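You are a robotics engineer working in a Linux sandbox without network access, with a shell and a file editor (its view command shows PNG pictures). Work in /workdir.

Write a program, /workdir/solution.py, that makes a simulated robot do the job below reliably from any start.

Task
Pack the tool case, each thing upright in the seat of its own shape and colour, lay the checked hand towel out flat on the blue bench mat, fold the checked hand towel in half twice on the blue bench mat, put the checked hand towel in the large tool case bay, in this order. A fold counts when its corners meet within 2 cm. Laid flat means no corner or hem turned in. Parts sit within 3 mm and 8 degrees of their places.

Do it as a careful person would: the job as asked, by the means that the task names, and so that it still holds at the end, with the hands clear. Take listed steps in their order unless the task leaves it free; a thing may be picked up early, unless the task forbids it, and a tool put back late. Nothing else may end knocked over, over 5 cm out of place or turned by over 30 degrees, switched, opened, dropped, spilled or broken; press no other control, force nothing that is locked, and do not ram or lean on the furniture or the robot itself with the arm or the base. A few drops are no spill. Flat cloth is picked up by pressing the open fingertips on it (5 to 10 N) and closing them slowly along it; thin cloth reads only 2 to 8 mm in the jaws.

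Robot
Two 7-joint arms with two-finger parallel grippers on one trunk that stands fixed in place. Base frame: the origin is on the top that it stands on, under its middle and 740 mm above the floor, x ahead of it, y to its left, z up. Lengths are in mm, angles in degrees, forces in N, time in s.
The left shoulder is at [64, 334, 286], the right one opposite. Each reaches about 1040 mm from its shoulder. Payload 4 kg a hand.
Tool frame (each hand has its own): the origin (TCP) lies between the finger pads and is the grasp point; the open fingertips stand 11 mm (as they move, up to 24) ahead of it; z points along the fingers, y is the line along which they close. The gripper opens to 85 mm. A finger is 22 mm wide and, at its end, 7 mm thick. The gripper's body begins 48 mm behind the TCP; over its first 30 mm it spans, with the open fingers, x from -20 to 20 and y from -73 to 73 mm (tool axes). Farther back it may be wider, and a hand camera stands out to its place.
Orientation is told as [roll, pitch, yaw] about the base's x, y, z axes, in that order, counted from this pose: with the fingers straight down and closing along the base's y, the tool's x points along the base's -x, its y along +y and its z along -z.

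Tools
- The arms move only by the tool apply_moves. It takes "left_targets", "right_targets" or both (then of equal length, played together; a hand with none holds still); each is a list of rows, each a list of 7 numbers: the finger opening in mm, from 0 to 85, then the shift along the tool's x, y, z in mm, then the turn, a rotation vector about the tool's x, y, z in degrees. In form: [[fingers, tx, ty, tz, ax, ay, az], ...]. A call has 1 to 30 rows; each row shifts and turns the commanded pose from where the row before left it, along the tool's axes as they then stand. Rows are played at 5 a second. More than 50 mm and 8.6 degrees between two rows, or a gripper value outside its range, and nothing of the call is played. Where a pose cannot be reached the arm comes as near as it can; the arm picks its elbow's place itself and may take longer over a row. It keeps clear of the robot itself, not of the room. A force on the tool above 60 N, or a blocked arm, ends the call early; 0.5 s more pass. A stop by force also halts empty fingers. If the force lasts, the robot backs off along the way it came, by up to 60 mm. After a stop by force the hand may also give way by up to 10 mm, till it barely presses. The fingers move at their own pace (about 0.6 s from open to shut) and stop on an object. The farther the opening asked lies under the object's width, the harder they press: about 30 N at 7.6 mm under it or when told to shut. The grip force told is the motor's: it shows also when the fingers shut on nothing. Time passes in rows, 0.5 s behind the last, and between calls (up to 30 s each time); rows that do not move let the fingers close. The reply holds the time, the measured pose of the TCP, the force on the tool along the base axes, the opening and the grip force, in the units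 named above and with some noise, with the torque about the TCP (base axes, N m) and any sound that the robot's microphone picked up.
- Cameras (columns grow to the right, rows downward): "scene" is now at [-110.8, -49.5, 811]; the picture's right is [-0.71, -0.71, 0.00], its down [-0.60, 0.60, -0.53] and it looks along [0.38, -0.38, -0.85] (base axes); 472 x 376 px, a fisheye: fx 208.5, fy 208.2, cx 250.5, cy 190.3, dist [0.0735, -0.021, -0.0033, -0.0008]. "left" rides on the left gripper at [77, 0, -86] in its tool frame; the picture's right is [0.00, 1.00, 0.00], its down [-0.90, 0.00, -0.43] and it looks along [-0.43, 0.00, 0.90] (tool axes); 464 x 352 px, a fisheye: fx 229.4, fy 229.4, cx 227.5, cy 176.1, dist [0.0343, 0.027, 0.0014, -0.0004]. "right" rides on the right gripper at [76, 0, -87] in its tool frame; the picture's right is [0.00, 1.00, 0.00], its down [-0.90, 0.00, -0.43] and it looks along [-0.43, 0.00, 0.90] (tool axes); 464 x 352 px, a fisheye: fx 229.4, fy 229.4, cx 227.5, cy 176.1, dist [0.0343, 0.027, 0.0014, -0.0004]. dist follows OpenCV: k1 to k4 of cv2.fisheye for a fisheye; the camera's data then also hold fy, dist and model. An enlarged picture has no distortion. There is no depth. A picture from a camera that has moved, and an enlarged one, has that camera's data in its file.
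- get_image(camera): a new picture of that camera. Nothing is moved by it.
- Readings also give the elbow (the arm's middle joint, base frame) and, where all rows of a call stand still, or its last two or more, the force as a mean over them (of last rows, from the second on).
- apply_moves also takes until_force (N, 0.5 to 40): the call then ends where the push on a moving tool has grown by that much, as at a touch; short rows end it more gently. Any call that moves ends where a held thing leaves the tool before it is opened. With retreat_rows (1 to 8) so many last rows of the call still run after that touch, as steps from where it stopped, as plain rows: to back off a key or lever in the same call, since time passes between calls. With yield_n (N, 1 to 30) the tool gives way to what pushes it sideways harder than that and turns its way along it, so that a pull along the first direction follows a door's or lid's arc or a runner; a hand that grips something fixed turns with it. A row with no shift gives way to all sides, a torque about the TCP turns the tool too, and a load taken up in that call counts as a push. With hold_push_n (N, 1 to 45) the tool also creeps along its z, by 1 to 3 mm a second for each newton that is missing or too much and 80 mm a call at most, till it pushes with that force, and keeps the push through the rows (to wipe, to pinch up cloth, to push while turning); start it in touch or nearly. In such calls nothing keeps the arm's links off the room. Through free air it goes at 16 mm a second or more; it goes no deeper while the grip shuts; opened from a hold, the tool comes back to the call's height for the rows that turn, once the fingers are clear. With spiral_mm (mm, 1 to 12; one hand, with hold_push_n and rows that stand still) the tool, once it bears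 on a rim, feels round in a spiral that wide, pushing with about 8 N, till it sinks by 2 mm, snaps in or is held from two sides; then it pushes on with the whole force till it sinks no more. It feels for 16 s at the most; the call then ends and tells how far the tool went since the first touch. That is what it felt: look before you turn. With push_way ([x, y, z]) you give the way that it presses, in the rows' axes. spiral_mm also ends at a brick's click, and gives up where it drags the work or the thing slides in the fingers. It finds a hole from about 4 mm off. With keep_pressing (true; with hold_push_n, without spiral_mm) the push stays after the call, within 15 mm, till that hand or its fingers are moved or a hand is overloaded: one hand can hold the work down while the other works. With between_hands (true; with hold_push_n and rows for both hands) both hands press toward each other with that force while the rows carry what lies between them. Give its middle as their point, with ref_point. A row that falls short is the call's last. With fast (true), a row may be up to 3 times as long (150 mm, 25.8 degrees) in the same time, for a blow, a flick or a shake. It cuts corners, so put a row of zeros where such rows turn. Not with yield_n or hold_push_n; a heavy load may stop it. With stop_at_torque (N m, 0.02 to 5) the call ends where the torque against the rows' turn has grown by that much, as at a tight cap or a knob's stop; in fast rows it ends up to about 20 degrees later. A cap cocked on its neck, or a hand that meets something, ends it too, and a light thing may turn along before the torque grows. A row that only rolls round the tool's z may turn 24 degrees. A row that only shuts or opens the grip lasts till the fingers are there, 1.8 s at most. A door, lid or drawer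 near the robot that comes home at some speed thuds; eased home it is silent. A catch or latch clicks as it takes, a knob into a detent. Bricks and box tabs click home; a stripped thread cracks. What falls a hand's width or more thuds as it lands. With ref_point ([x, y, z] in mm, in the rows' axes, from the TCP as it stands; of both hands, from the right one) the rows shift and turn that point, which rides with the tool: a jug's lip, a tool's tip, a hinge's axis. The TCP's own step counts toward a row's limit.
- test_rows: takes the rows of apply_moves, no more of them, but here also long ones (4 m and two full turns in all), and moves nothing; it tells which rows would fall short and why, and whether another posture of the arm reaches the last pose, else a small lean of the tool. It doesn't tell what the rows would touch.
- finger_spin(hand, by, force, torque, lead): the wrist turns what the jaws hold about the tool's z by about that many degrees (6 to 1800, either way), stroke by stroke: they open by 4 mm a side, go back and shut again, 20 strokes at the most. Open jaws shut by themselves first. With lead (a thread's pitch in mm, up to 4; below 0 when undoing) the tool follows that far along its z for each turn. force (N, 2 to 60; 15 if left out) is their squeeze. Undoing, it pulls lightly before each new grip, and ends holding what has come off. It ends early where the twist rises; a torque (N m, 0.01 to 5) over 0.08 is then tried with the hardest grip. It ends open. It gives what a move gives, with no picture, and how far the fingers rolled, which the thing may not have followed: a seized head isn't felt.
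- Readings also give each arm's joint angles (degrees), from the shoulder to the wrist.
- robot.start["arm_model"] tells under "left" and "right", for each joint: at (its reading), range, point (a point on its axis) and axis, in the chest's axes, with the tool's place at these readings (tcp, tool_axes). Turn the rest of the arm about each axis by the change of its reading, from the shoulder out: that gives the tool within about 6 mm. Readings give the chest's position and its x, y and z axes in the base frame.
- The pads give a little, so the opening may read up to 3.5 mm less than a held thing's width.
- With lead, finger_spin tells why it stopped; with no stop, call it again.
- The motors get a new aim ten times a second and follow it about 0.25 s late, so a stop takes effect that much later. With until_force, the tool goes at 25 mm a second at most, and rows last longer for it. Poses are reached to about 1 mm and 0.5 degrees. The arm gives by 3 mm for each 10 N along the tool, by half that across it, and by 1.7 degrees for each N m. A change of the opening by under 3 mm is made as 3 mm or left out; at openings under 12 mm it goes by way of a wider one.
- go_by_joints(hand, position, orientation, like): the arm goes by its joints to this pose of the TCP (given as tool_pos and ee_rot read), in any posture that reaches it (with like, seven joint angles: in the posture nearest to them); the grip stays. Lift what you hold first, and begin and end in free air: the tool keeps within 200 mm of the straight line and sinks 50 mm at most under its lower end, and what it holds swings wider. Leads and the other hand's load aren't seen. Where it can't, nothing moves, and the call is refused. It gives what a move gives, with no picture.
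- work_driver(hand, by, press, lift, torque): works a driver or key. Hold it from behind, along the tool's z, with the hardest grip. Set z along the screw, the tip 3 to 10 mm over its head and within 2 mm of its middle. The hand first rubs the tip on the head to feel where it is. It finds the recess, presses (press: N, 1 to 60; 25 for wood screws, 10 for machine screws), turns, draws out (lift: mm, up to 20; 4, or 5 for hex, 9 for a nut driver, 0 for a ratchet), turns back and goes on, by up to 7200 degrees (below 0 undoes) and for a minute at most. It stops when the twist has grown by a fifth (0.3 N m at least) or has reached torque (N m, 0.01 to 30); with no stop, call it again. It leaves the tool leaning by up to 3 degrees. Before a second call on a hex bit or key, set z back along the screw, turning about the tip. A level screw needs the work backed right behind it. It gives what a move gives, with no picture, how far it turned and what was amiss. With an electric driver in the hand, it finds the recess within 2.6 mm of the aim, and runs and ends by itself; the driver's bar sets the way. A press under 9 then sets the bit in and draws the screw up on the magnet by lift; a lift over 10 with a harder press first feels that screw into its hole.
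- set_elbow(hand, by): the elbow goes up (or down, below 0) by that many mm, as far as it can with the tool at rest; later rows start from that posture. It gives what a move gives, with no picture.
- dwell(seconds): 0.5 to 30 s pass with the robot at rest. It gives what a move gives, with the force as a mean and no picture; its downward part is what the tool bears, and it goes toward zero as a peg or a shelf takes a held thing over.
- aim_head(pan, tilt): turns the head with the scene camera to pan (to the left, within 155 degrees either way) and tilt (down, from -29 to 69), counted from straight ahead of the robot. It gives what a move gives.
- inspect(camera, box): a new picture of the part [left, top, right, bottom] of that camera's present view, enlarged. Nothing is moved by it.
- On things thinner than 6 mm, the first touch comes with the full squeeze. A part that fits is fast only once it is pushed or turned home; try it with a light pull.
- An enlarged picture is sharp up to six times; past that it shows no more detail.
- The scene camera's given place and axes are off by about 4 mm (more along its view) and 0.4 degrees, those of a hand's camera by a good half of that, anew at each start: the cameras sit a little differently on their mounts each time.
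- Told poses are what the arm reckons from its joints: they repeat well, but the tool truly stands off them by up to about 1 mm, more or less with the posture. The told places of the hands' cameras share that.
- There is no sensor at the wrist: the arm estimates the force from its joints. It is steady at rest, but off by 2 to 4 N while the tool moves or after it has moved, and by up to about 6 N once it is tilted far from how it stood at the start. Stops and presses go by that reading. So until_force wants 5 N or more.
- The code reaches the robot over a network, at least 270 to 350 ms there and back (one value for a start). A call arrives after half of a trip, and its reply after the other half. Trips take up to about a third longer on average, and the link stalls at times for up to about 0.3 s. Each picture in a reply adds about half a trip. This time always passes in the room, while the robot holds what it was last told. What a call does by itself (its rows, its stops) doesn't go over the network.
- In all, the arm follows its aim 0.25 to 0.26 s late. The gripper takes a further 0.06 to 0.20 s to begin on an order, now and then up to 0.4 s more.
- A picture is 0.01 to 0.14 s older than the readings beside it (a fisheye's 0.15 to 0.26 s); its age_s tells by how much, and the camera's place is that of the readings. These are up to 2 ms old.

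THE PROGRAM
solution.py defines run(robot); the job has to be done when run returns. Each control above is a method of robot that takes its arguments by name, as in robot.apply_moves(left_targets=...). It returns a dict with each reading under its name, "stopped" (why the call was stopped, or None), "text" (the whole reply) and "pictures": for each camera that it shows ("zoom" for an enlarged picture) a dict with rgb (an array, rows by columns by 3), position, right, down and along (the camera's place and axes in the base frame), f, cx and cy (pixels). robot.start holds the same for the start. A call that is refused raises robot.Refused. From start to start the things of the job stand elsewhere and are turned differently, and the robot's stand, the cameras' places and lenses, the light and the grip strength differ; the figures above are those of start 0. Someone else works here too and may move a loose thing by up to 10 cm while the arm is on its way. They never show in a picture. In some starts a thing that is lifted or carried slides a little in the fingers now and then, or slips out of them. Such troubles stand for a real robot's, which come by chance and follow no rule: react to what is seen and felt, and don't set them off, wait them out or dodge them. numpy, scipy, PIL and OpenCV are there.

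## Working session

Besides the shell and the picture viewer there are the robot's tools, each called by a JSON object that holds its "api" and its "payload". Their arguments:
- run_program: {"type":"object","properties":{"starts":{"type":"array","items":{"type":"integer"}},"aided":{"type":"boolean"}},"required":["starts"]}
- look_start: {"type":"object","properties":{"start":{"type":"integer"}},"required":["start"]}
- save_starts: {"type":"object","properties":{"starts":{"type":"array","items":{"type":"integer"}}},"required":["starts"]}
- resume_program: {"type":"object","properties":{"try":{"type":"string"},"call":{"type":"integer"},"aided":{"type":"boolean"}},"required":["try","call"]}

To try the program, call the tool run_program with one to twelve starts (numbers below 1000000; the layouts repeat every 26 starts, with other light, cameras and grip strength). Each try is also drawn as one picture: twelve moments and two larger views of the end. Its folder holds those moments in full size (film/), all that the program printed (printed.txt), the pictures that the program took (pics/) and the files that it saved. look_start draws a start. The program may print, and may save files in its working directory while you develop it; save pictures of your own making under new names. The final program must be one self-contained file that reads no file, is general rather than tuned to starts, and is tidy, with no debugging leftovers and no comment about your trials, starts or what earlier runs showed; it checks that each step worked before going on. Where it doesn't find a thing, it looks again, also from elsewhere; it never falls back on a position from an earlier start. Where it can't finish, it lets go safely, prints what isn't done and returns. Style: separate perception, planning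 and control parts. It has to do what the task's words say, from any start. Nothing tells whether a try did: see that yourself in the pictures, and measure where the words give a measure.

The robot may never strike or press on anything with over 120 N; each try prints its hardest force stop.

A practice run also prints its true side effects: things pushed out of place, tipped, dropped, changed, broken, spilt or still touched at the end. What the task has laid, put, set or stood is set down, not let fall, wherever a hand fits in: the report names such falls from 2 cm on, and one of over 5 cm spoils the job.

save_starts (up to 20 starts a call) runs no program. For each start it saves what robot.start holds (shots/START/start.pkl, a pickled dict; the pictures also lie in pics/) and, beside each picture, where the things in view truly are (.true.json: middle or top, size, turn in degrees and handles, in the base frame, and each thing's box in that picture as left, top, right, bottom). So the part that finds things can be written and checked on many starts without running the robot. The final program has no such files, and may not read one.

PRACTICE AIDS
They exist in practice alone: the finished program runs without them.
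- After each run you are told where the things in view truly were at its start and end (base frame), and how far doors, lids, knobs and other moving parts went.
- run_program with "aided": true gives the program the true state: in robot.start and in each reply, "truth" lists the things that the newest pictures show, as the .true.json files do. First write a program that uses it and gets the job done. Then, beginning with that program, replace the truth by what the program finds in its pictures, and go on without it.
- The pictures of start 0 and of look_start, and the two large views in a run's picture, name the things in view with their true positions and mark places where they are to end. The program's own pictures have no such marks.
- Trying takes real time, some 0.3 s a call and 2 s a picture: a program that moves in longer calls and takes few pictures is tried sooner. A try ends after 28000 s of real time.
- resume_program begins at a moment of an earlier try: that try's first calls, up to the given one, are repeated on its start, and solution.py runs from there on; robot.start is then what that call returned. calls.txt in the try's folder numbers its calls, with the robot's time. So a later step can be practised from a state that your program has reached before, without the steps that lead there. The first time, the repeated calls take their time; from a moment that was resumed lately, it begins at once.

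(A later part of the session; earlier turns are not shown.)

View /workdir/view/a.png

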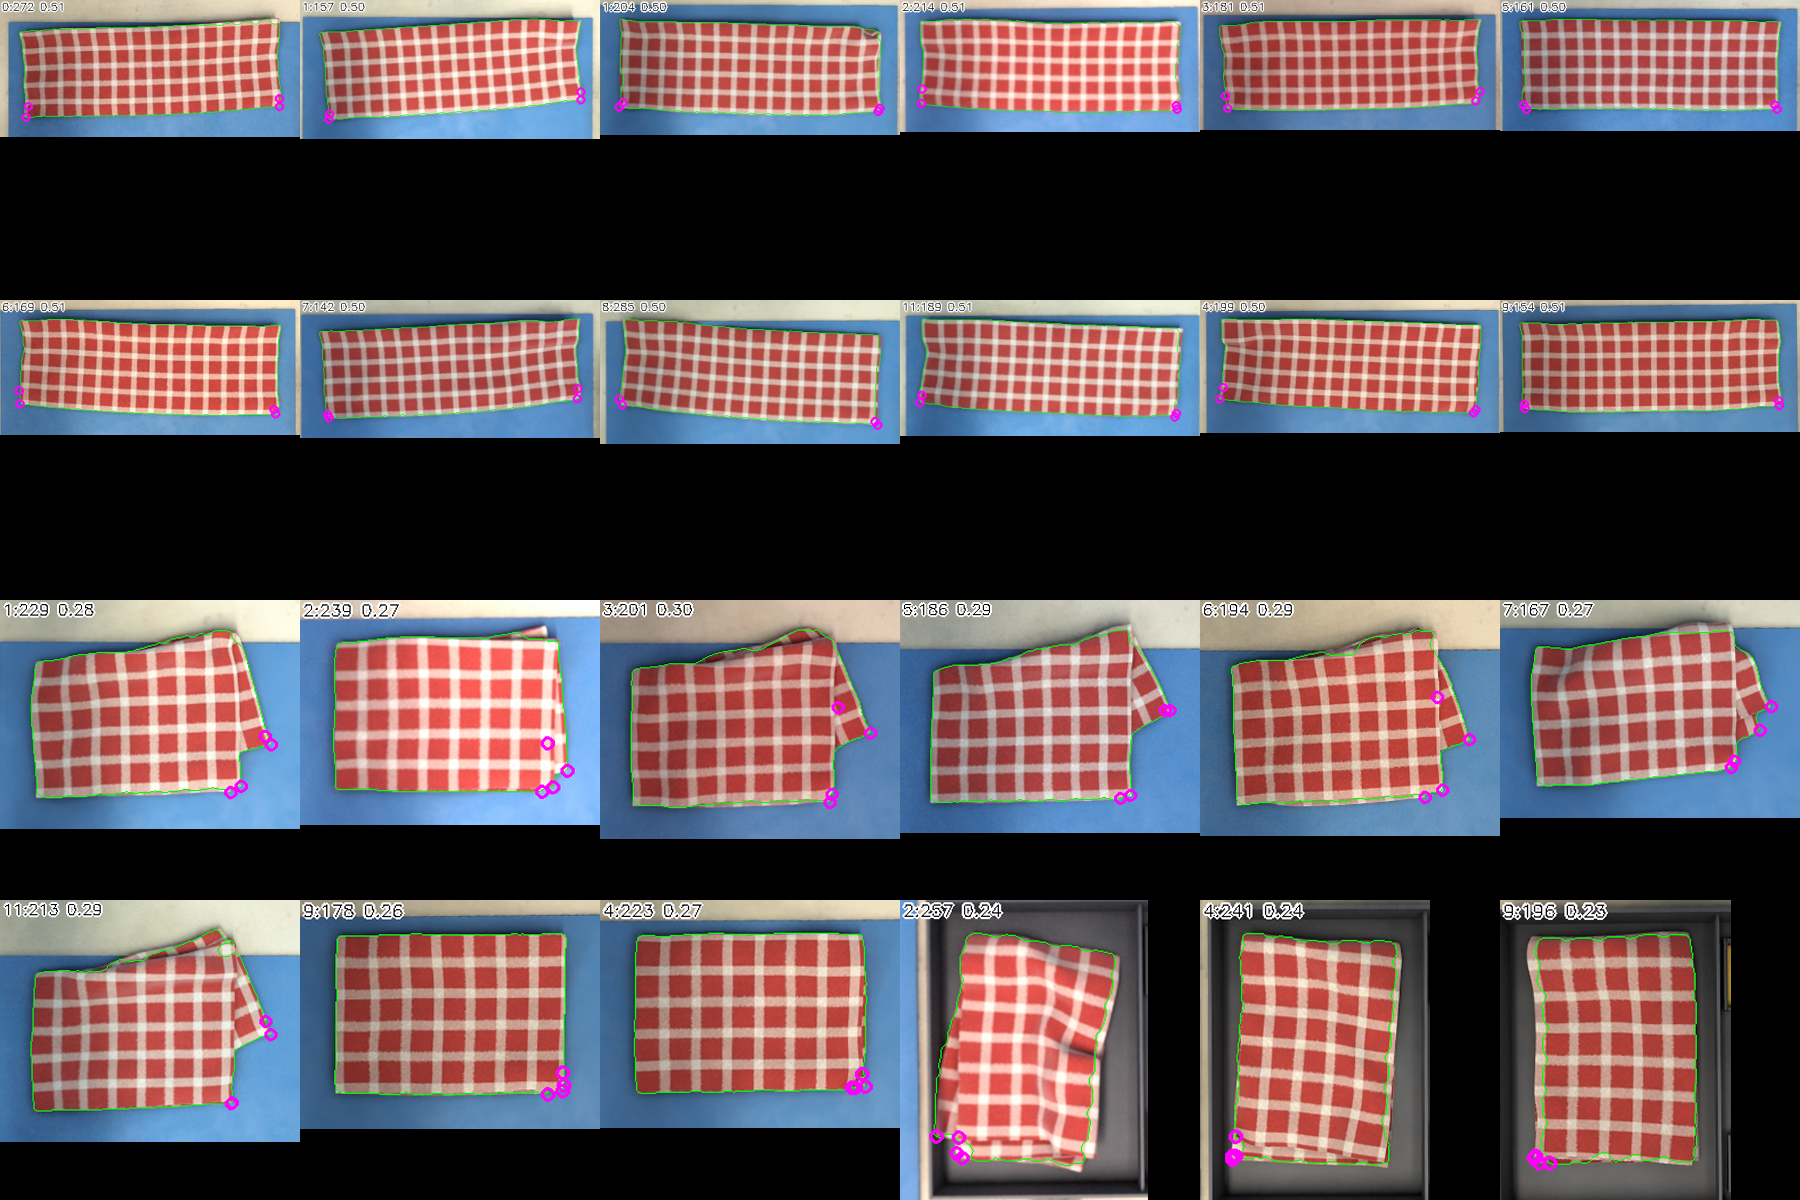

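```bash
cd /workdir; ls; wc -l src/*.py dev/*.py; cat src/f_towel_plan.py
```

```text
__pycache__
dev
old_src_095
pics
runs
shots
solution.py
src
start0
view
   184 src/a_base.py
   192 src/b_see.py
   240 src/c_things.py
   166 src/d_towel_see.py
   176 src/e_plan.py
   234 src/f_towel_plan.py
   151 src/g_control.py
   307 src/h_pack.py
   216 src/i_towel.py
    37 src/j_fold.py
    39 src/k_towel_job.py
     7 dev/cv.py
     6 dev/ed.py
    12 dev/folds.py
    99 dev/harness.py
    16 dev/lib.py
    15 dev/mont.py
     8 dev/oview.py
    11 dev/seq.py
    12 dev/sheet.py
    10 dev/t1.py
    10 dev/t10.py
    24 dev/t2.py
    15 dev/t3.py
     5 dev/t4.py
     5 dev/t5.py
    20 dev/t6.py
    17 dev/t7.py
    13 dev/t8.py
    16 dev/t9.py
     4 dev/t_.py
    19 dev/tail_flat.py
     4 dev/tail_pack.py
    22 dev/tail_towel.py
   224 dev/tail_x.py
    48 dev/towel_trace.py
    16 dev/tv.py
    20 dev/tw.py
    28 dev/util.py
   130 dev/x1.py
   195 dev/xfold.py
   101 dev/xlib.py
   126 dev/xm.py
  3200 total


# =============================================================================
# Planning: where to pinch the towel, and how to lay it
# =============================================================================

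PINCH_OPENING, PINCH_DEPTH = 40.0, 15.5
FLAT_OFFSET = 14.0  # from the mat's middle, away from the right arm, so that the left one reaches the near hem


@dataclass(eq=False)
class Pinch:
    """A place to gather the cloth, the way that the gathered ridge runs, and the tip that it goes by."""
    at: np.ndarray
    ridge: float
    tip: Tip = None
    opening: float = PINCH_OPENING


@dataclass(eq=False)
class Hold:
    """One or two pinches to hang the towel from; body is the way in which it lies from them."""
    name: str
    pinches: list
    body: np.ndarray
    worth: float


PINCH_PLACES = ((20.0, PINCH_DEPTH), (26.0, 30.0), (40.0, PINCH_DEPTH), (45.0, 32.0))


def corner_pinch(cloth, tip, attempt):
    """A pinch beside a corner, or across it where it is folded to a narrow point."""
    if tip.angle < 62:
        return Pinch(tip.at + (25 + 12 * (attempt % 3)) * tip.inward, heading(tip.inward), tip)
    along = tip.sides[np.argmax(tip.hems)]
    return hem_pinch(cloth, tip, along, turned(along, 90) * np.sign(tip.inward @ turned(along, 90)), attempt)


def hem_pinch(cloth, tip, along, body, attempt, beyond=0.0):
    """A pinch on a hem near a tip: at first with the outer finger just off the cloth, then at other places."""
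    inset, depth = PINCH_PLACES[attempt % len(PINCH_PLACES)]
    depths = np.arange(-25.0, 30.0)
    line = tip.at + (inset + beyond) * along + np.outer(depths, body)
    on = cloth.covers(line)
    return Pinch(line[np.argmax(on) if on.any() else 25] + depth * body, heading(along), tip)


def holds(cloth, mat, missed=(), done=()):
    """The ways to pick the towel up that should open it further, the most promising first.

    missed lists the places at which pinches have come to nothing, done the names of the holds made so far.
    """
    def misses(*tips):
        return sum(norm(tip.at - place) < 30 for tip in tips for place in missed)

    def repeats(name):
        return next((count for count, other in enumerate(reversed(done)) if other != name), len(done))

    found = []
    for a, b in cloth.long_sides():
        way, turned_in = unit(heading(b.at - a.at)), [cloth.turned_in(tip.at) for tip in (a, b)]
        pinches = [hem_pinch(cloth, tip, sign * way, turned(way, 90), misses(tip), 1.4 * max(0.0, missing - 8))
                   for tip, sign, missing in zip((a, b), (1, -1), turned_in)]
        worth = 5 + cloth.neatness(a, b) - 0.5 * way[0] * (1 if cloth.lies_on(mat) else -1)
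        worth -= misses(a, b) + 0.5 * repeats("side")
        found.append(Hold("side", pinches, turned(way, 90), worth))
    for a, b in permutations(cloth.tips, 2):
        gap, way = norm(b.at - a.at), unit(heading(b.at - a.at))
        side = np.argmax(a.sides @ way)
        body = turned(way, 90) * np.sign(a.sides[1 - side] @ turned(way, 90))
        if -45 < gap - TOWEL_LENGTH < 18 and a.sides[side] @ way > 0.9 and a.sure >= b.sure:
            hem = cloth.hem_between(a.at, b.at, body)
            if max(a.sure, 0.2) * hem > 0.15:
                pinches = [hem_pinch(cloth, a, way, body, misses(a)), hem_pinch(cloth, b, -way, body, misses(b))]
                worth = 0.5 + a.sure + hem + b.sure + 1.2 * ramp(b.angle, 118, 95)
                found.append(Hold("hem", pinches, body, worth - misses(a, b) - 0.5 * repeats("hem")))
        if gap > TOWEL_LENGTH + 15 and way[0] > 0:
            pinches = [corner_pinch(cloth, tip, misses(tip)) for tip in (a, b)]
            worth = 1.5 + ramp(gap, TOWEL_LENGTH, TOWEL_DIAGONAL) + (a.sure + b.sure) / 4
            found.append(Hold("diagonal", pinches, turned(way, -90), worth - 0.5 * misses(a, b) - 0.6 * repeats("diagonal")))
    for tip in cloth.tips:
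        worth = tip.sure + norm(tip.at - cloth.middle) / 500 + 0.2 * ramp(tip.angle, 120, 70) - 0.3 * misses(tip)
        held_last = repeats("corner") and tip.at[0] < cloth.outline[:, 0].min() + 40
        pinch = corner_pinch(cloth, tip, misses(tip) + repeats("corner") // 2)
        found.append(Hold("corner", [pinch], tip.inward, worth - 0.6 * held_last))
    found += [Hold("heap", [Pinch(cloth.middle, ridge, opening=60.0)], ALONG, -1.0) for ridge in (0, 90)]
    return sorted(found, key=lambda hold: -hold.worth)


@dataclass(eq=False)
class Laying:
    """Hanging cloth is let down along a slope, so that it trails flat behind the hands.

    drag is how far its free end is drawn along, brush how far it is first brushed along on a gentler
    slope, lead how far the wrists then lean ahead, and low how high the fingertips stay at the end.
    """
    trailing: np.ndarray
    hang: float
    drag: float
    brush: float = 0.0
    lead: float = 0.0
    low: float = 4.0

    def path(self, start, end):
        """Three poses up from a pinch, till the cloth hangs free, and five down to the end."""
        def before_end(distance, height, lead=0.0):
            point = end.tips()
            return Pose.by_tips(point[:2] + distance * self.trailing, point[2] + height, end.psi,
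                                end.lean + lead * self.trailing)

        start, touch = start.but(grip=0), self.hang + self.drag
        top = before_end(touch + 20, self.hang + 25)
        return [start.shifted(z=20), start.but(at=(start.at + top.at) / 2).but(z=0.85 * top.at[2] - 20), top,
                before_end(touch + 20, self.hang + 10), before_end(touch, self.hang),
                before_end(touch - self.brush, self.hang - self.brush / 4, self.lead / 2),
                before_end(18, 16 + self.low, self.lead), before_end(0, self.low, self.lead)]


def spreading(hold, mat):
    """Where a hold's pinches are set down, and how.

    Beside the right arm there is no room to begin, so what trails toward it ends beyond the mat.
    """
    if len(hold.pinches) == 1:
        return [mat.outward([-230, 32])], Laying(unit(12.0), TOWEL_DIAGONAL, 90.0)
    span = hold.pinches[1].at - hold.pinches[0].at
    if hold.name == "diagonal":
        row, laying = 258, Laying(-ACROSS, 238.0, 25.0)
    elif hold.body @ turned(span, 90) > 0:
        row, laying = FLAT_OFFSET - TOWEL_WIDTH / 2 + 24, Laying(ACROSS, TOWEL_WIDTH - 14, 68.0, low=HEM_END[0])
    else:
        row, laying = 285, Laying(-ACROSS, TOWEL_WIDTH - 14, 35.0, low=HEM_END[0])
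    return [mat.outward([side * norm(span) / 2, row]) for side in (-1, 1)], laying


HEM_END = [4.0]


def sliding(cloth, mat):
    """Where the hands press beside the near hem, and where to, to draw a spread towel onto the mat; or None."""
    for a, b in cloth.long_sides():
        yaw, slides = heading(b.at - a.at), {}
        for hand, tip, side in zip(HANDS, (a, b), (-1, 1)):
            inset = np.array([-side * 36.0, 20.0])
            corner = [side * norm(b.at - a.at) / 2, FLAT_OFFSET - TOWEL_WIDTH / 2]
            slides[hand] = (tip.at + turned(inset, yaw), mat.outward(corner + inset))
        draw = min((start - end)[1] for start, end in slides.values())
        if abs(yaw) < 20 and draw > 30 and max(cloth.turned_in(tip.at) for tip in (a, b)) < 14:
            return slides
    return None


@dataclass(eq=False)
class EdgeHold:
    """A place on an edge of the cloth, and how a hand stands to it: the fingers' middle is depth inside."""
    edge: np.ndarray
    inward: np.ndarray
    depth: float
    psi: float
    opening: float
    lean: np.ndarray = (0.0, 0.0)

    def pose(self):
        dip = 11 * np.sin(np.radians(norm(np.array(self.lean))))
        return Pose.by_tips(self.edge + self.depth * self.inward, MAT.height + 2 + dip, self.psi, self.lean, self.opening)


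def first_fold(cloth):
    """The towel is lifted by the middles of its short edges, so that its halves hang side by side."""
    corners = cloth.corners(ALONG)
    left, right = corners[[0, 3]].mean(0), corners[[1, 2]].mean(0)
    way = unit(heading(right - left))
    return {"left": EdgeHold(left, way, 9.0, heading(way) + 180, PINCH_OPENING),
            "right": EdgeHold(right, -way, 9.0, heading(way) + 180, PINCH_OPENING)}


def first_laying(holds, mat):
    """The strip is laid with its fold on the far side."""
    half = norm(holds["right"].pose().at - holds["left"].pose().at) / 2
    ends = {hand: Pose.by_tips(mat.outward([side * half, 132]), MAT.height, 180.0) for hand, side in zip(HANDS, (-1, 1))}
    return ends, Laying(-ACROSS, TOWEL_WIDTH / 2 - 11, 35.0, 100.0, 30.0)


def second_fold(cloth):
    """The strip is lifted by the middle of its hems; spine_hold tells the left hand's place."""
    corners = cloth.corners(ALONG)
    way = unit(heading(corners[1] - corners[0] + corners[2] - corners[3]))
    inward, middle = turned(way, 90), corners.mean(0)
    edge = middle + inward * ((corners[:2].mean(0) - middle) @ inward)
    return EdgeHold(edge, inward, 13.0, heading(way) + 270, 54.0)


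def spine_hold(hems):
    """The hold across the strip from its hems. The left wrist leans away, to leave the right hand room."""
    return replace(hems, depth=TOWEL_WIDTH / 2 - 8.5, lean=-30 * hems.inward)


def second_laying(apart, mat):
    """The packet is laid with its closed end toward the left arm."""
    left = mat.outward([-175, 135])
    ends = {"left": Pose.by_tips(left, MAT.height + 6, 270.0, -30 * ACROSS),
            "right": Pose.by_tips(left - apart * ACROSS, MAT.height, 270.0)}
    return ends, Laying(ALONG, TOWEL_LENGTH / 2 - 8, 60.0, 100.0, 30.0, 7.0)


STOW = dict(inset=56.0, opening=72.0, back=45.0, lead=15.0, low=12.0)


def packet_hold(cloth):
    """A deep hold on the closed end of the folded towel, with the outer finger just off it."""
    corners = cloth.corners(ALONG)
    inward = unit(heading(corners[1] - corners[0]))
    return EdgeHold(corners[0] + STOW["inset"] * turned(inward, 90), inward, STOW["opening"] / 2 - 5,
                    heading(inward) + 270, STOW["opening"], 4 * inward)


def into_bay(start, inward, case):
    """The way up and round to the bay, and the way down; the packet's open end is drawn in over the wall."""
    along = unit(wrap(case.body.yaw, 180))
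    way, hang, back = turned(along, 90), 160.0, STOW["back"]
    middle = case.bay_middle() - (TOWEL_WIDTH / 4 - STOW["inset"]) * along

    def at_bay(distance, z, lean):
        return Pose.by_tips(middle + distance * way, z, heading(along) + 180, lean * way)

    def lifted(distance, z):
        return Pose.by_tips(start.tips()[:2] + distance * inward, z, start.psi)

    return ([lifted(0, 25), lifted(50, 0.75 * hang), lifted(140, hang + 50),
             at_bay(-146, hang + 80, back / 2).shifted(*(-80 * along)), at_bay(-216, hang + 60, back),
             at_bay(-211, hang + 28, back)],
            [at_bay(-116, hang + 4, back), at_bay(-36, 80, 0.6 * back), at_bay(26, 28, max(0, -STOW["lead"])),
             at_bay(54, CASE_FLOOR + STOW["low"], -STOW["lead"])])
```

```bash
cd /workdir; cat src/i_towel.py src/j_fold.py src/k_towel_job.py
```

```text
# =============================================================================
# The job: spreading, folding and stowing the towel
# =============================================================================

class TowelHands:
    """Looks at the towel, pinches it and lets it go."""

    def __init__(self, bench):
        self.bench, self.arms = bench, bench.arms
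        self.far_side = bench.mat.at[1] + MAT.width / 2 + 190

    def find(self):
        """Find the towel in a wide picture, from over the mat or from beside it."""
        mat = self.bench.mat
        for offset in ((230, 200), (60, 100), (230, -100), (400, 200), (-100, 200)):
            if self.bench.go_to_look(mat.outward(offset), 350):
                cloth = Cloth.find(self.arms.wide_view("right"), mat.outward([100, 70]), 900, mat)
                if cloth and cloth.spread > 0.08:
                    return cloth.middle, 170.0
        raise Trouble("the towel is not to be seen")

    def look(self, middle=None, radius=280.0):
        """The whole towel from above, with the hands out of the way."""
        self.bench.park("left")
        for _ in range(4):
            if middle is None:
                middle, radius = self.find()
            psi, cloth = 270 if radius > 180 else 180, None
            spot = np.minimum(middle + 0.2 * radius * unit(psi), [np.inf, self.far_side - 110])
            if self.bench.go_to_look(spot, 340, psi):
                view = self.arms.close_view("right", middle, radius + 20)
                cloth = Cloth.find(view, middle, 2 * radius + 120, self.bench.mat)
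            if cloth and cloth.whole:
                self.far_side = max(self.far_side, cloth.outline[:, 1].max() - 40)
                return cloth
            middle, radius = (cloth.middle, min(300.0, radius + 60)) if cloth else (None, None)
        raise Trouble("the towel can't be seen whole")

    def pinch_pose(self, pinch, flip=0):
        z = self.bench.foot_at(pinch.at) + tip_reach(pinch.opening) + 2
        return Pose(at_height(pinch.at, z), pinch.ridge + flip, grip=pinch.opening)

    def has_room(self, pose):
        points = pose.at + np.vstack(hand_solids(pose.grip)) @ pose.axes().T
        things = self.bench.case.walls() + [self.bench.case.seat(kind) for kind in self.bench.case.layout]
        return max(points[:, 1].max(), pose.at[1] + 60) < self.far_side and clearance(pose, things) > 3

    def hover(self, poses):
        """The right hand goes first, since it stands over the towel."""
        arms = self.arms
        poses = {hand: arms.reach[hand].unwound(pose) for hand, pose in poses.items()}
        arms.go({"right": [poses["right"].backed(90)]})
        arms.raise_elbow("right")
        if "left" in poses:
            arms.tuck_left_elbow()
            arms.go({"left": [poses["left"].backed(90)]})
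            arms.tuck_left_elbow()

    def correction(self, hand, pinch):
        """How far a pinch's tip lies from where it was seen before, by a look from close by."""
        tip = pinch.tip
        cloth = Cloth.find(self.arms.close_view(hand, tip.at, 75), tip.at, 200, self.bench.mat)
        shifts = [other.at - tip.at for other in cloth.tips if other.inward @ tip.inward > 0.7] if cloth else []
        shift = min(shifts, key=norm, default=None)
        if shift is not None and norm(shift) < 22:
            return shift
        if cloth and cloth.covers(pinch.at[None])[0] and cloth.turned_in(pinch.at) < 40:
            return np.zeros(2)
        raise Trouble("it is not where it was")

    def sighted(self, hand, hold):
        """The hold, by its edge as the hand's camera sees it from close by."""
        cloth = Cloth.find(self.arms.close_view(hand, hold.edge, 60), hold.edge, 160, self.bench.mat, 6.0)
        depth = cloth.depth_to_edge(hold.edge, hold.inward) if cloth else None
        if depth is None or abs(depth) > 15:
            raise Trouble("its edge is not where it was")
        return replace(hold, edge=hold.edge + depth * hold.inward)

    def touch(self, poses):
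        """Bring the open fingertips down on the cloth."""
        poses = {hand: self.arms.reach[hand].unwound(pose) for hand, pose in poses.items()}
        self.arms.go({hand: [pose.shifted(z=22)] for hand, pose in poses.items()})
        self.arms.move({hand: [pose.shifted(z=-1)] for hand, pose in poses.items()}, 5.0, until_force=10)

    def pinch(self, poses):
        """Press lightly and close along the cloth, which takes up one layer or an edge."""
        arms = self.arms
        self.touch(poses)
        arms.move({hand: [arms.pose(hand)] * 4 + [arms.pose(hand).but(grip=0)] * 3 for hand in poses}, hold_push_n=7)
        self.squeeze(poses)

    def gather(self, poses, push, inward=np.zeros(2)):
        """Press firmly and close slowly, which takes up every layer; the finger that stands inward stays there."""
        arms, rows = self.arms, {}
        self.touch(poses)
        arms.move({hand: [arms.pose(hand)] * 4 for hand in poses}, hold_push_n=push, keep_pressing=True)
        for hand in poses:
            pose = arms.pose(hand)
            rows[hand] = [pose.backed(tip_reach(grip) - tip_reach(pose.grip))
                          .shifted(*(inward * (pose.grip - grip) / 2)).but(grip=grip)
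                          for grip in np.linspace(pose.grip, 12, int(pose.grip / 4) - 2)]
            rows[hand] += [rows[hand][-1].but(grip=0)] * 3
        arms.move(rows, hold_push_n=push)
        arms.go({hand: [arms.pose(hand).shifted(z=push / 4)] * 3 for hand in poses})
        self.squeeze(poses)

    def squeeze(self, hands):
        """Wait till the shut fingers press with their full force."""
        for _ in range(4):
            if min(self.arms.state[hand + "_gripper_force"] for hand in hands) > 15:
                break
            self.arms.rest()
        self.still_holding(hands)

    def still_holding(self, hands):
        if any(self.arms.width(hand) < 1.5 for hand in hands):
            raise Trouble("the fingers hold no cloth")

    def in_reach(self, hand, path):
        return [self.arms.reach[hand].eased(pose, 12.0) for pose in path]

    def carry(self, paths, step):
        self.arms.go({hand: self.in_reach(hand, path) for hand, path in paths.items()}, step)
        self.still_holding(paths)

    def lay(self, ends, laying, step=20.0):
        """Lift what is pinched, lay it down, and let it go."""
        paths = {hand: laying.path(self.arms.pose(hand), end) for hand, end in ends.items()}
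        self.carry({hand: path[:3] for hand, path in paths.items()}, step)
        self.arms.rest()
        self.carry({hand: path[3:6] for hand, path in paths.items()}, 14.0)
        self.carry({hand: path[6:] for hand, path in paths.items()}, step)
        self.release(ends)

    def release(self, hands):
        opened = {hand: self.arms.pose(hand).but(grip=PINCH_OPENING - 4) for hand in hands}
        self.arms.move({hand: [pose] * 2 for hand, pose in opened.items()})
        for _ in range(2):
            if self.arms.move({hand: [pose.shifted(*(-25 * pose.axes()[:2, 2]), 35),
                                      pose.but(z=max(pose.at[2] + 35, 130))] for hand, pose in opened.items()}, 25.0):
                break

    def give_up(self):
        """Set down on the mat whatever is still held, and open the hands."""
        arms, mat = self.arms, self.bench.mat
        shut = {hand: arms.pose(hand) for hand in HANDS if arms.grip[hand] == 0}
        if any(arms.width(hand) > 1.5 and pose.at[2] > 60 for hand, pose in shut.items()):
            middle = np.mean([pose.at[:2] for pose in shut.values()], 0)
            shift = mat.outward([0, 60]) - middle
            arms.move({hand: [pose.shifted(z=40), pose.shifted(*shift, 40)] for hand, pose in shut.items()}, 25.0)
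            arms.move({hand: self.in_reach(hand, [pose.shifted(*shift).but(z=50)]) for hand, pose in shut.items()}, 25.0)
        self.release([hand for hand in HANDS if hand in shut or arms.pose(hand).at[2] < 100] or ["right"])


class Spreader:
    """Opens the towel out by hanging it from its corners and laying it down again."""

    def __init__(self, hands):
        self.hands, self.bench, self.arms = hands, hands.bench, hands.arms
        self.missed, self.done = [], []

    def run(self, cloth):
        """Move the towel once; tells where it should then lie."""
        slides = sliding(cloth, self.bench.mat)
        if slides:
            return self.slide(slides)
        hold, poses, ends, laying = self.plan(cloth)
        self.missed += [pinch.tip.at for pinch in hold.pinches if pinch.tip]
        self.hands.hover(poses)
        shifts = {hand: self.hands.correction(hand, pinch) if pinch.tip else np.zeros(2)
                  for hand, pinch in zip(poses, hold.pinches)}
        self.hands.pinch({hand: pose.shifted(*shifts[hand]) for hand, pose in poses.items()})
        self.hands.lay(ends, laying, 30.0)
        self.missed, self.done = [], self.done + [hold.name]
        return np.mean([end.at[:2] for end in ends.values()], 0) + laying.hang / 2 * laying.trailing

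    def plan(self, cloth):
        """The most promising hold that the arms can make, with the hands' poses at its start and its end."""
        for hold in holds(cloth, self.bench.mat, self.missed, self.done):
            hold = replace(hold, pinches=sorted(hold.pinches, key=lambda pinch: pinch.at @ [1, -0.5]))
            places, laying = spreading(hold, self.bench.mat)
            turn = wrap(heading(laying.trailing) - heading(hold.body))
            poses, ends, paths = {}, {}, {}
            for hand, pinch, place in zip(HANDS[-len(places):], hold.pinches, places):
                reach, options = self.arms.reach[hand], []
                for flip in (0, 180):
                    pose = reach.unwound(self.hands.pinch_pose(pinch, flip))
                    end = Pose.by_tips(place, MAT.height, pose.psi + turn)
                    path = self.hands.in_reach(hand, laying.path(pose, end))
                    winding = max(abs(reach.winding(step)) for step in path)
                    if arm_cost(reach, pose) < np.inf and winding < 168 and self.hands.has_room(pose):
                        options.append((max(arm_cost(reach, pose), winding / 100), pose, end, path))
                if options:
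                    _, poses[hand], ends[hand], paths[hand] = min(options, key=lambda option: option[0])
            if len(poses) == len(places) and self.arms.can(
                    {hand: [poses[hand].but(z=110), poses[hand]] + paths[hand] for hand in poses}):
                return hold, poses, ends, laying
        raise Trouble("no hold on it is in reach")

    def slide(self, slides):
        """Draw the towel onto the mat under the fingertips; what is turned under at its far side rolls out."""
        arms = self.arms
        poses = {hand: Pose.by_tips(start, MAT.height + 2, 180.0, grip=16.0) for hand, (start, _) in slides.items()}
        self.hands.hover(poses)
        self.hands.touch(poses)
        rows = {}
        for hand, (start, end) in slides.items():
            pose = arms.pose(hand)
            rows[hand] = [pose] * 3 + self.hands.in_reach(hand, [pose.shifted(*step) for step in np.linspace(0, end - start, 7)])
        arms.move(rows, 14.0, hold_push_n=6)
        for _ in range(2):
            if arms.move({hand: [arms.pose(hand).but(z=130)] for hand in slides}, 25.0):
                break
        return self.bench.mat.at


class Folder:
    """Folds the towel by lifting it along its middle, and stows it. Each step tells where it then lies."""

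    def __init__(self, hands):
        self.hands, self.bench, self.arms = hands, hands.bench, hands.arms

    def fold_lengthwise(self, cloth):
        hands, holds = self.hands, first_fold(cloth)
        hands.hover({hand: hold.pose() for hand, hold in holds.items()})
        holds = {hand: hands.sighted(hand, hold) for hand, hold in holds.items()}
        hands.pinch({hand: hold.pose() for hand, hold in holds.items()})
        return self.lay(*first_laying(holds, self.bench.mat))

    def fold_across(self, cloth):
        hands, hems = self.hands, second_fold(cloth)
        hands.hover({"left": spine_hold(hems).pose().shifted(*(-35 * hems.inward), 10), "right": hems.pose()})
        hems = hands.sighted("right", hems)
        hands.gather({"left": spine_hold(hems).pose(), "right": hems.pose()}, 22.0)
        apart = (self.arms.pose("left").tips() - self.arms.pose("right").tips())[:2] @ hems.inward
        return self.lay(*second_laying(apart, self.bench.mat))

    def lay(self, ends, laying):
        self.hands.lay(ends, laying)
        return np.mean([end.tips()[:2] for end in ends.values()], 0) + 0.43 * laying.hang * laying.trailing

    def stow(self, cloth):
        hands, hold = self.hands, packet_hold(cloth)
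        hands.hover({"right": hold.pose()})
        hold = hands.sighted("right", hold)
        hands.gather({"right": hold.pose()}, 10.0, hold.inward)
        way, down = into_bay(self.arms.pose("right"), hold.inward, self.bench.case)
        hands.carry({"right": way}, 20.0)
        hands.carry({"right": down}, 14.0)
        hands.release(["right"])
        return self.bench.case.bay_middle()


class TowelJob:
    """Takes the towel through its steps, and looks after each how far it has truly got."""

    STEPS = ("laid flat", "folded once", "folded twice", "put in the bay")

    def __init__(self, bench):
        self.bench, self.hands = bench, TowelHands(bench)
        self.spreader, self.folder = Spreader(self.hands), Folder(self.hands)
        self.done = 0

    def shows(self, cloth, steps):
        """Whether the towel looks as it should after so many steps."""
        mat = self.bench.mat
        if steps == 4:
            return self.bench.case.body.beyond(cloth.outline).max() < 0
        if steps == 1:
            return cloth.lies_flat() and cloth.lies_on(mat)
        return cloth.lies_folded(TOWEL_LENGTH / (steps - 1), TOWEL_WIDTH / 2) and cloth.lies_on(mat)

    def step(self, cloth):
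        """Do the next step; tells the middle and the radius of the place to look at then."""
        steps = (self.spreader.run, self.folder.fold_lengthwise, self.folder.fold_across, self.folder.stow)
        return steps[self.done](cloth), (280.0, 220.0, 140.0, 140.0)[self.done]

    def run(self):
        place, hoped = (), 1
        for _ in range(30):
            cloth = self.hands.look(*place)
            self.done = next((steps for steps in (hoped, self.done, 1) if steps and self.shows(cloth, steps)), 0)
            if self.done == len(self.STEPS):
                return
            try:
                place, hoped = self.step(cloth), self.done + 1
            except Trouble as trouble:
                print(f"towel, to be {self.STEPS[self.done]}: {trouble}")
                self.hands.give_up()
                place, hoped = (cloth.middle, 240.0), 1
```

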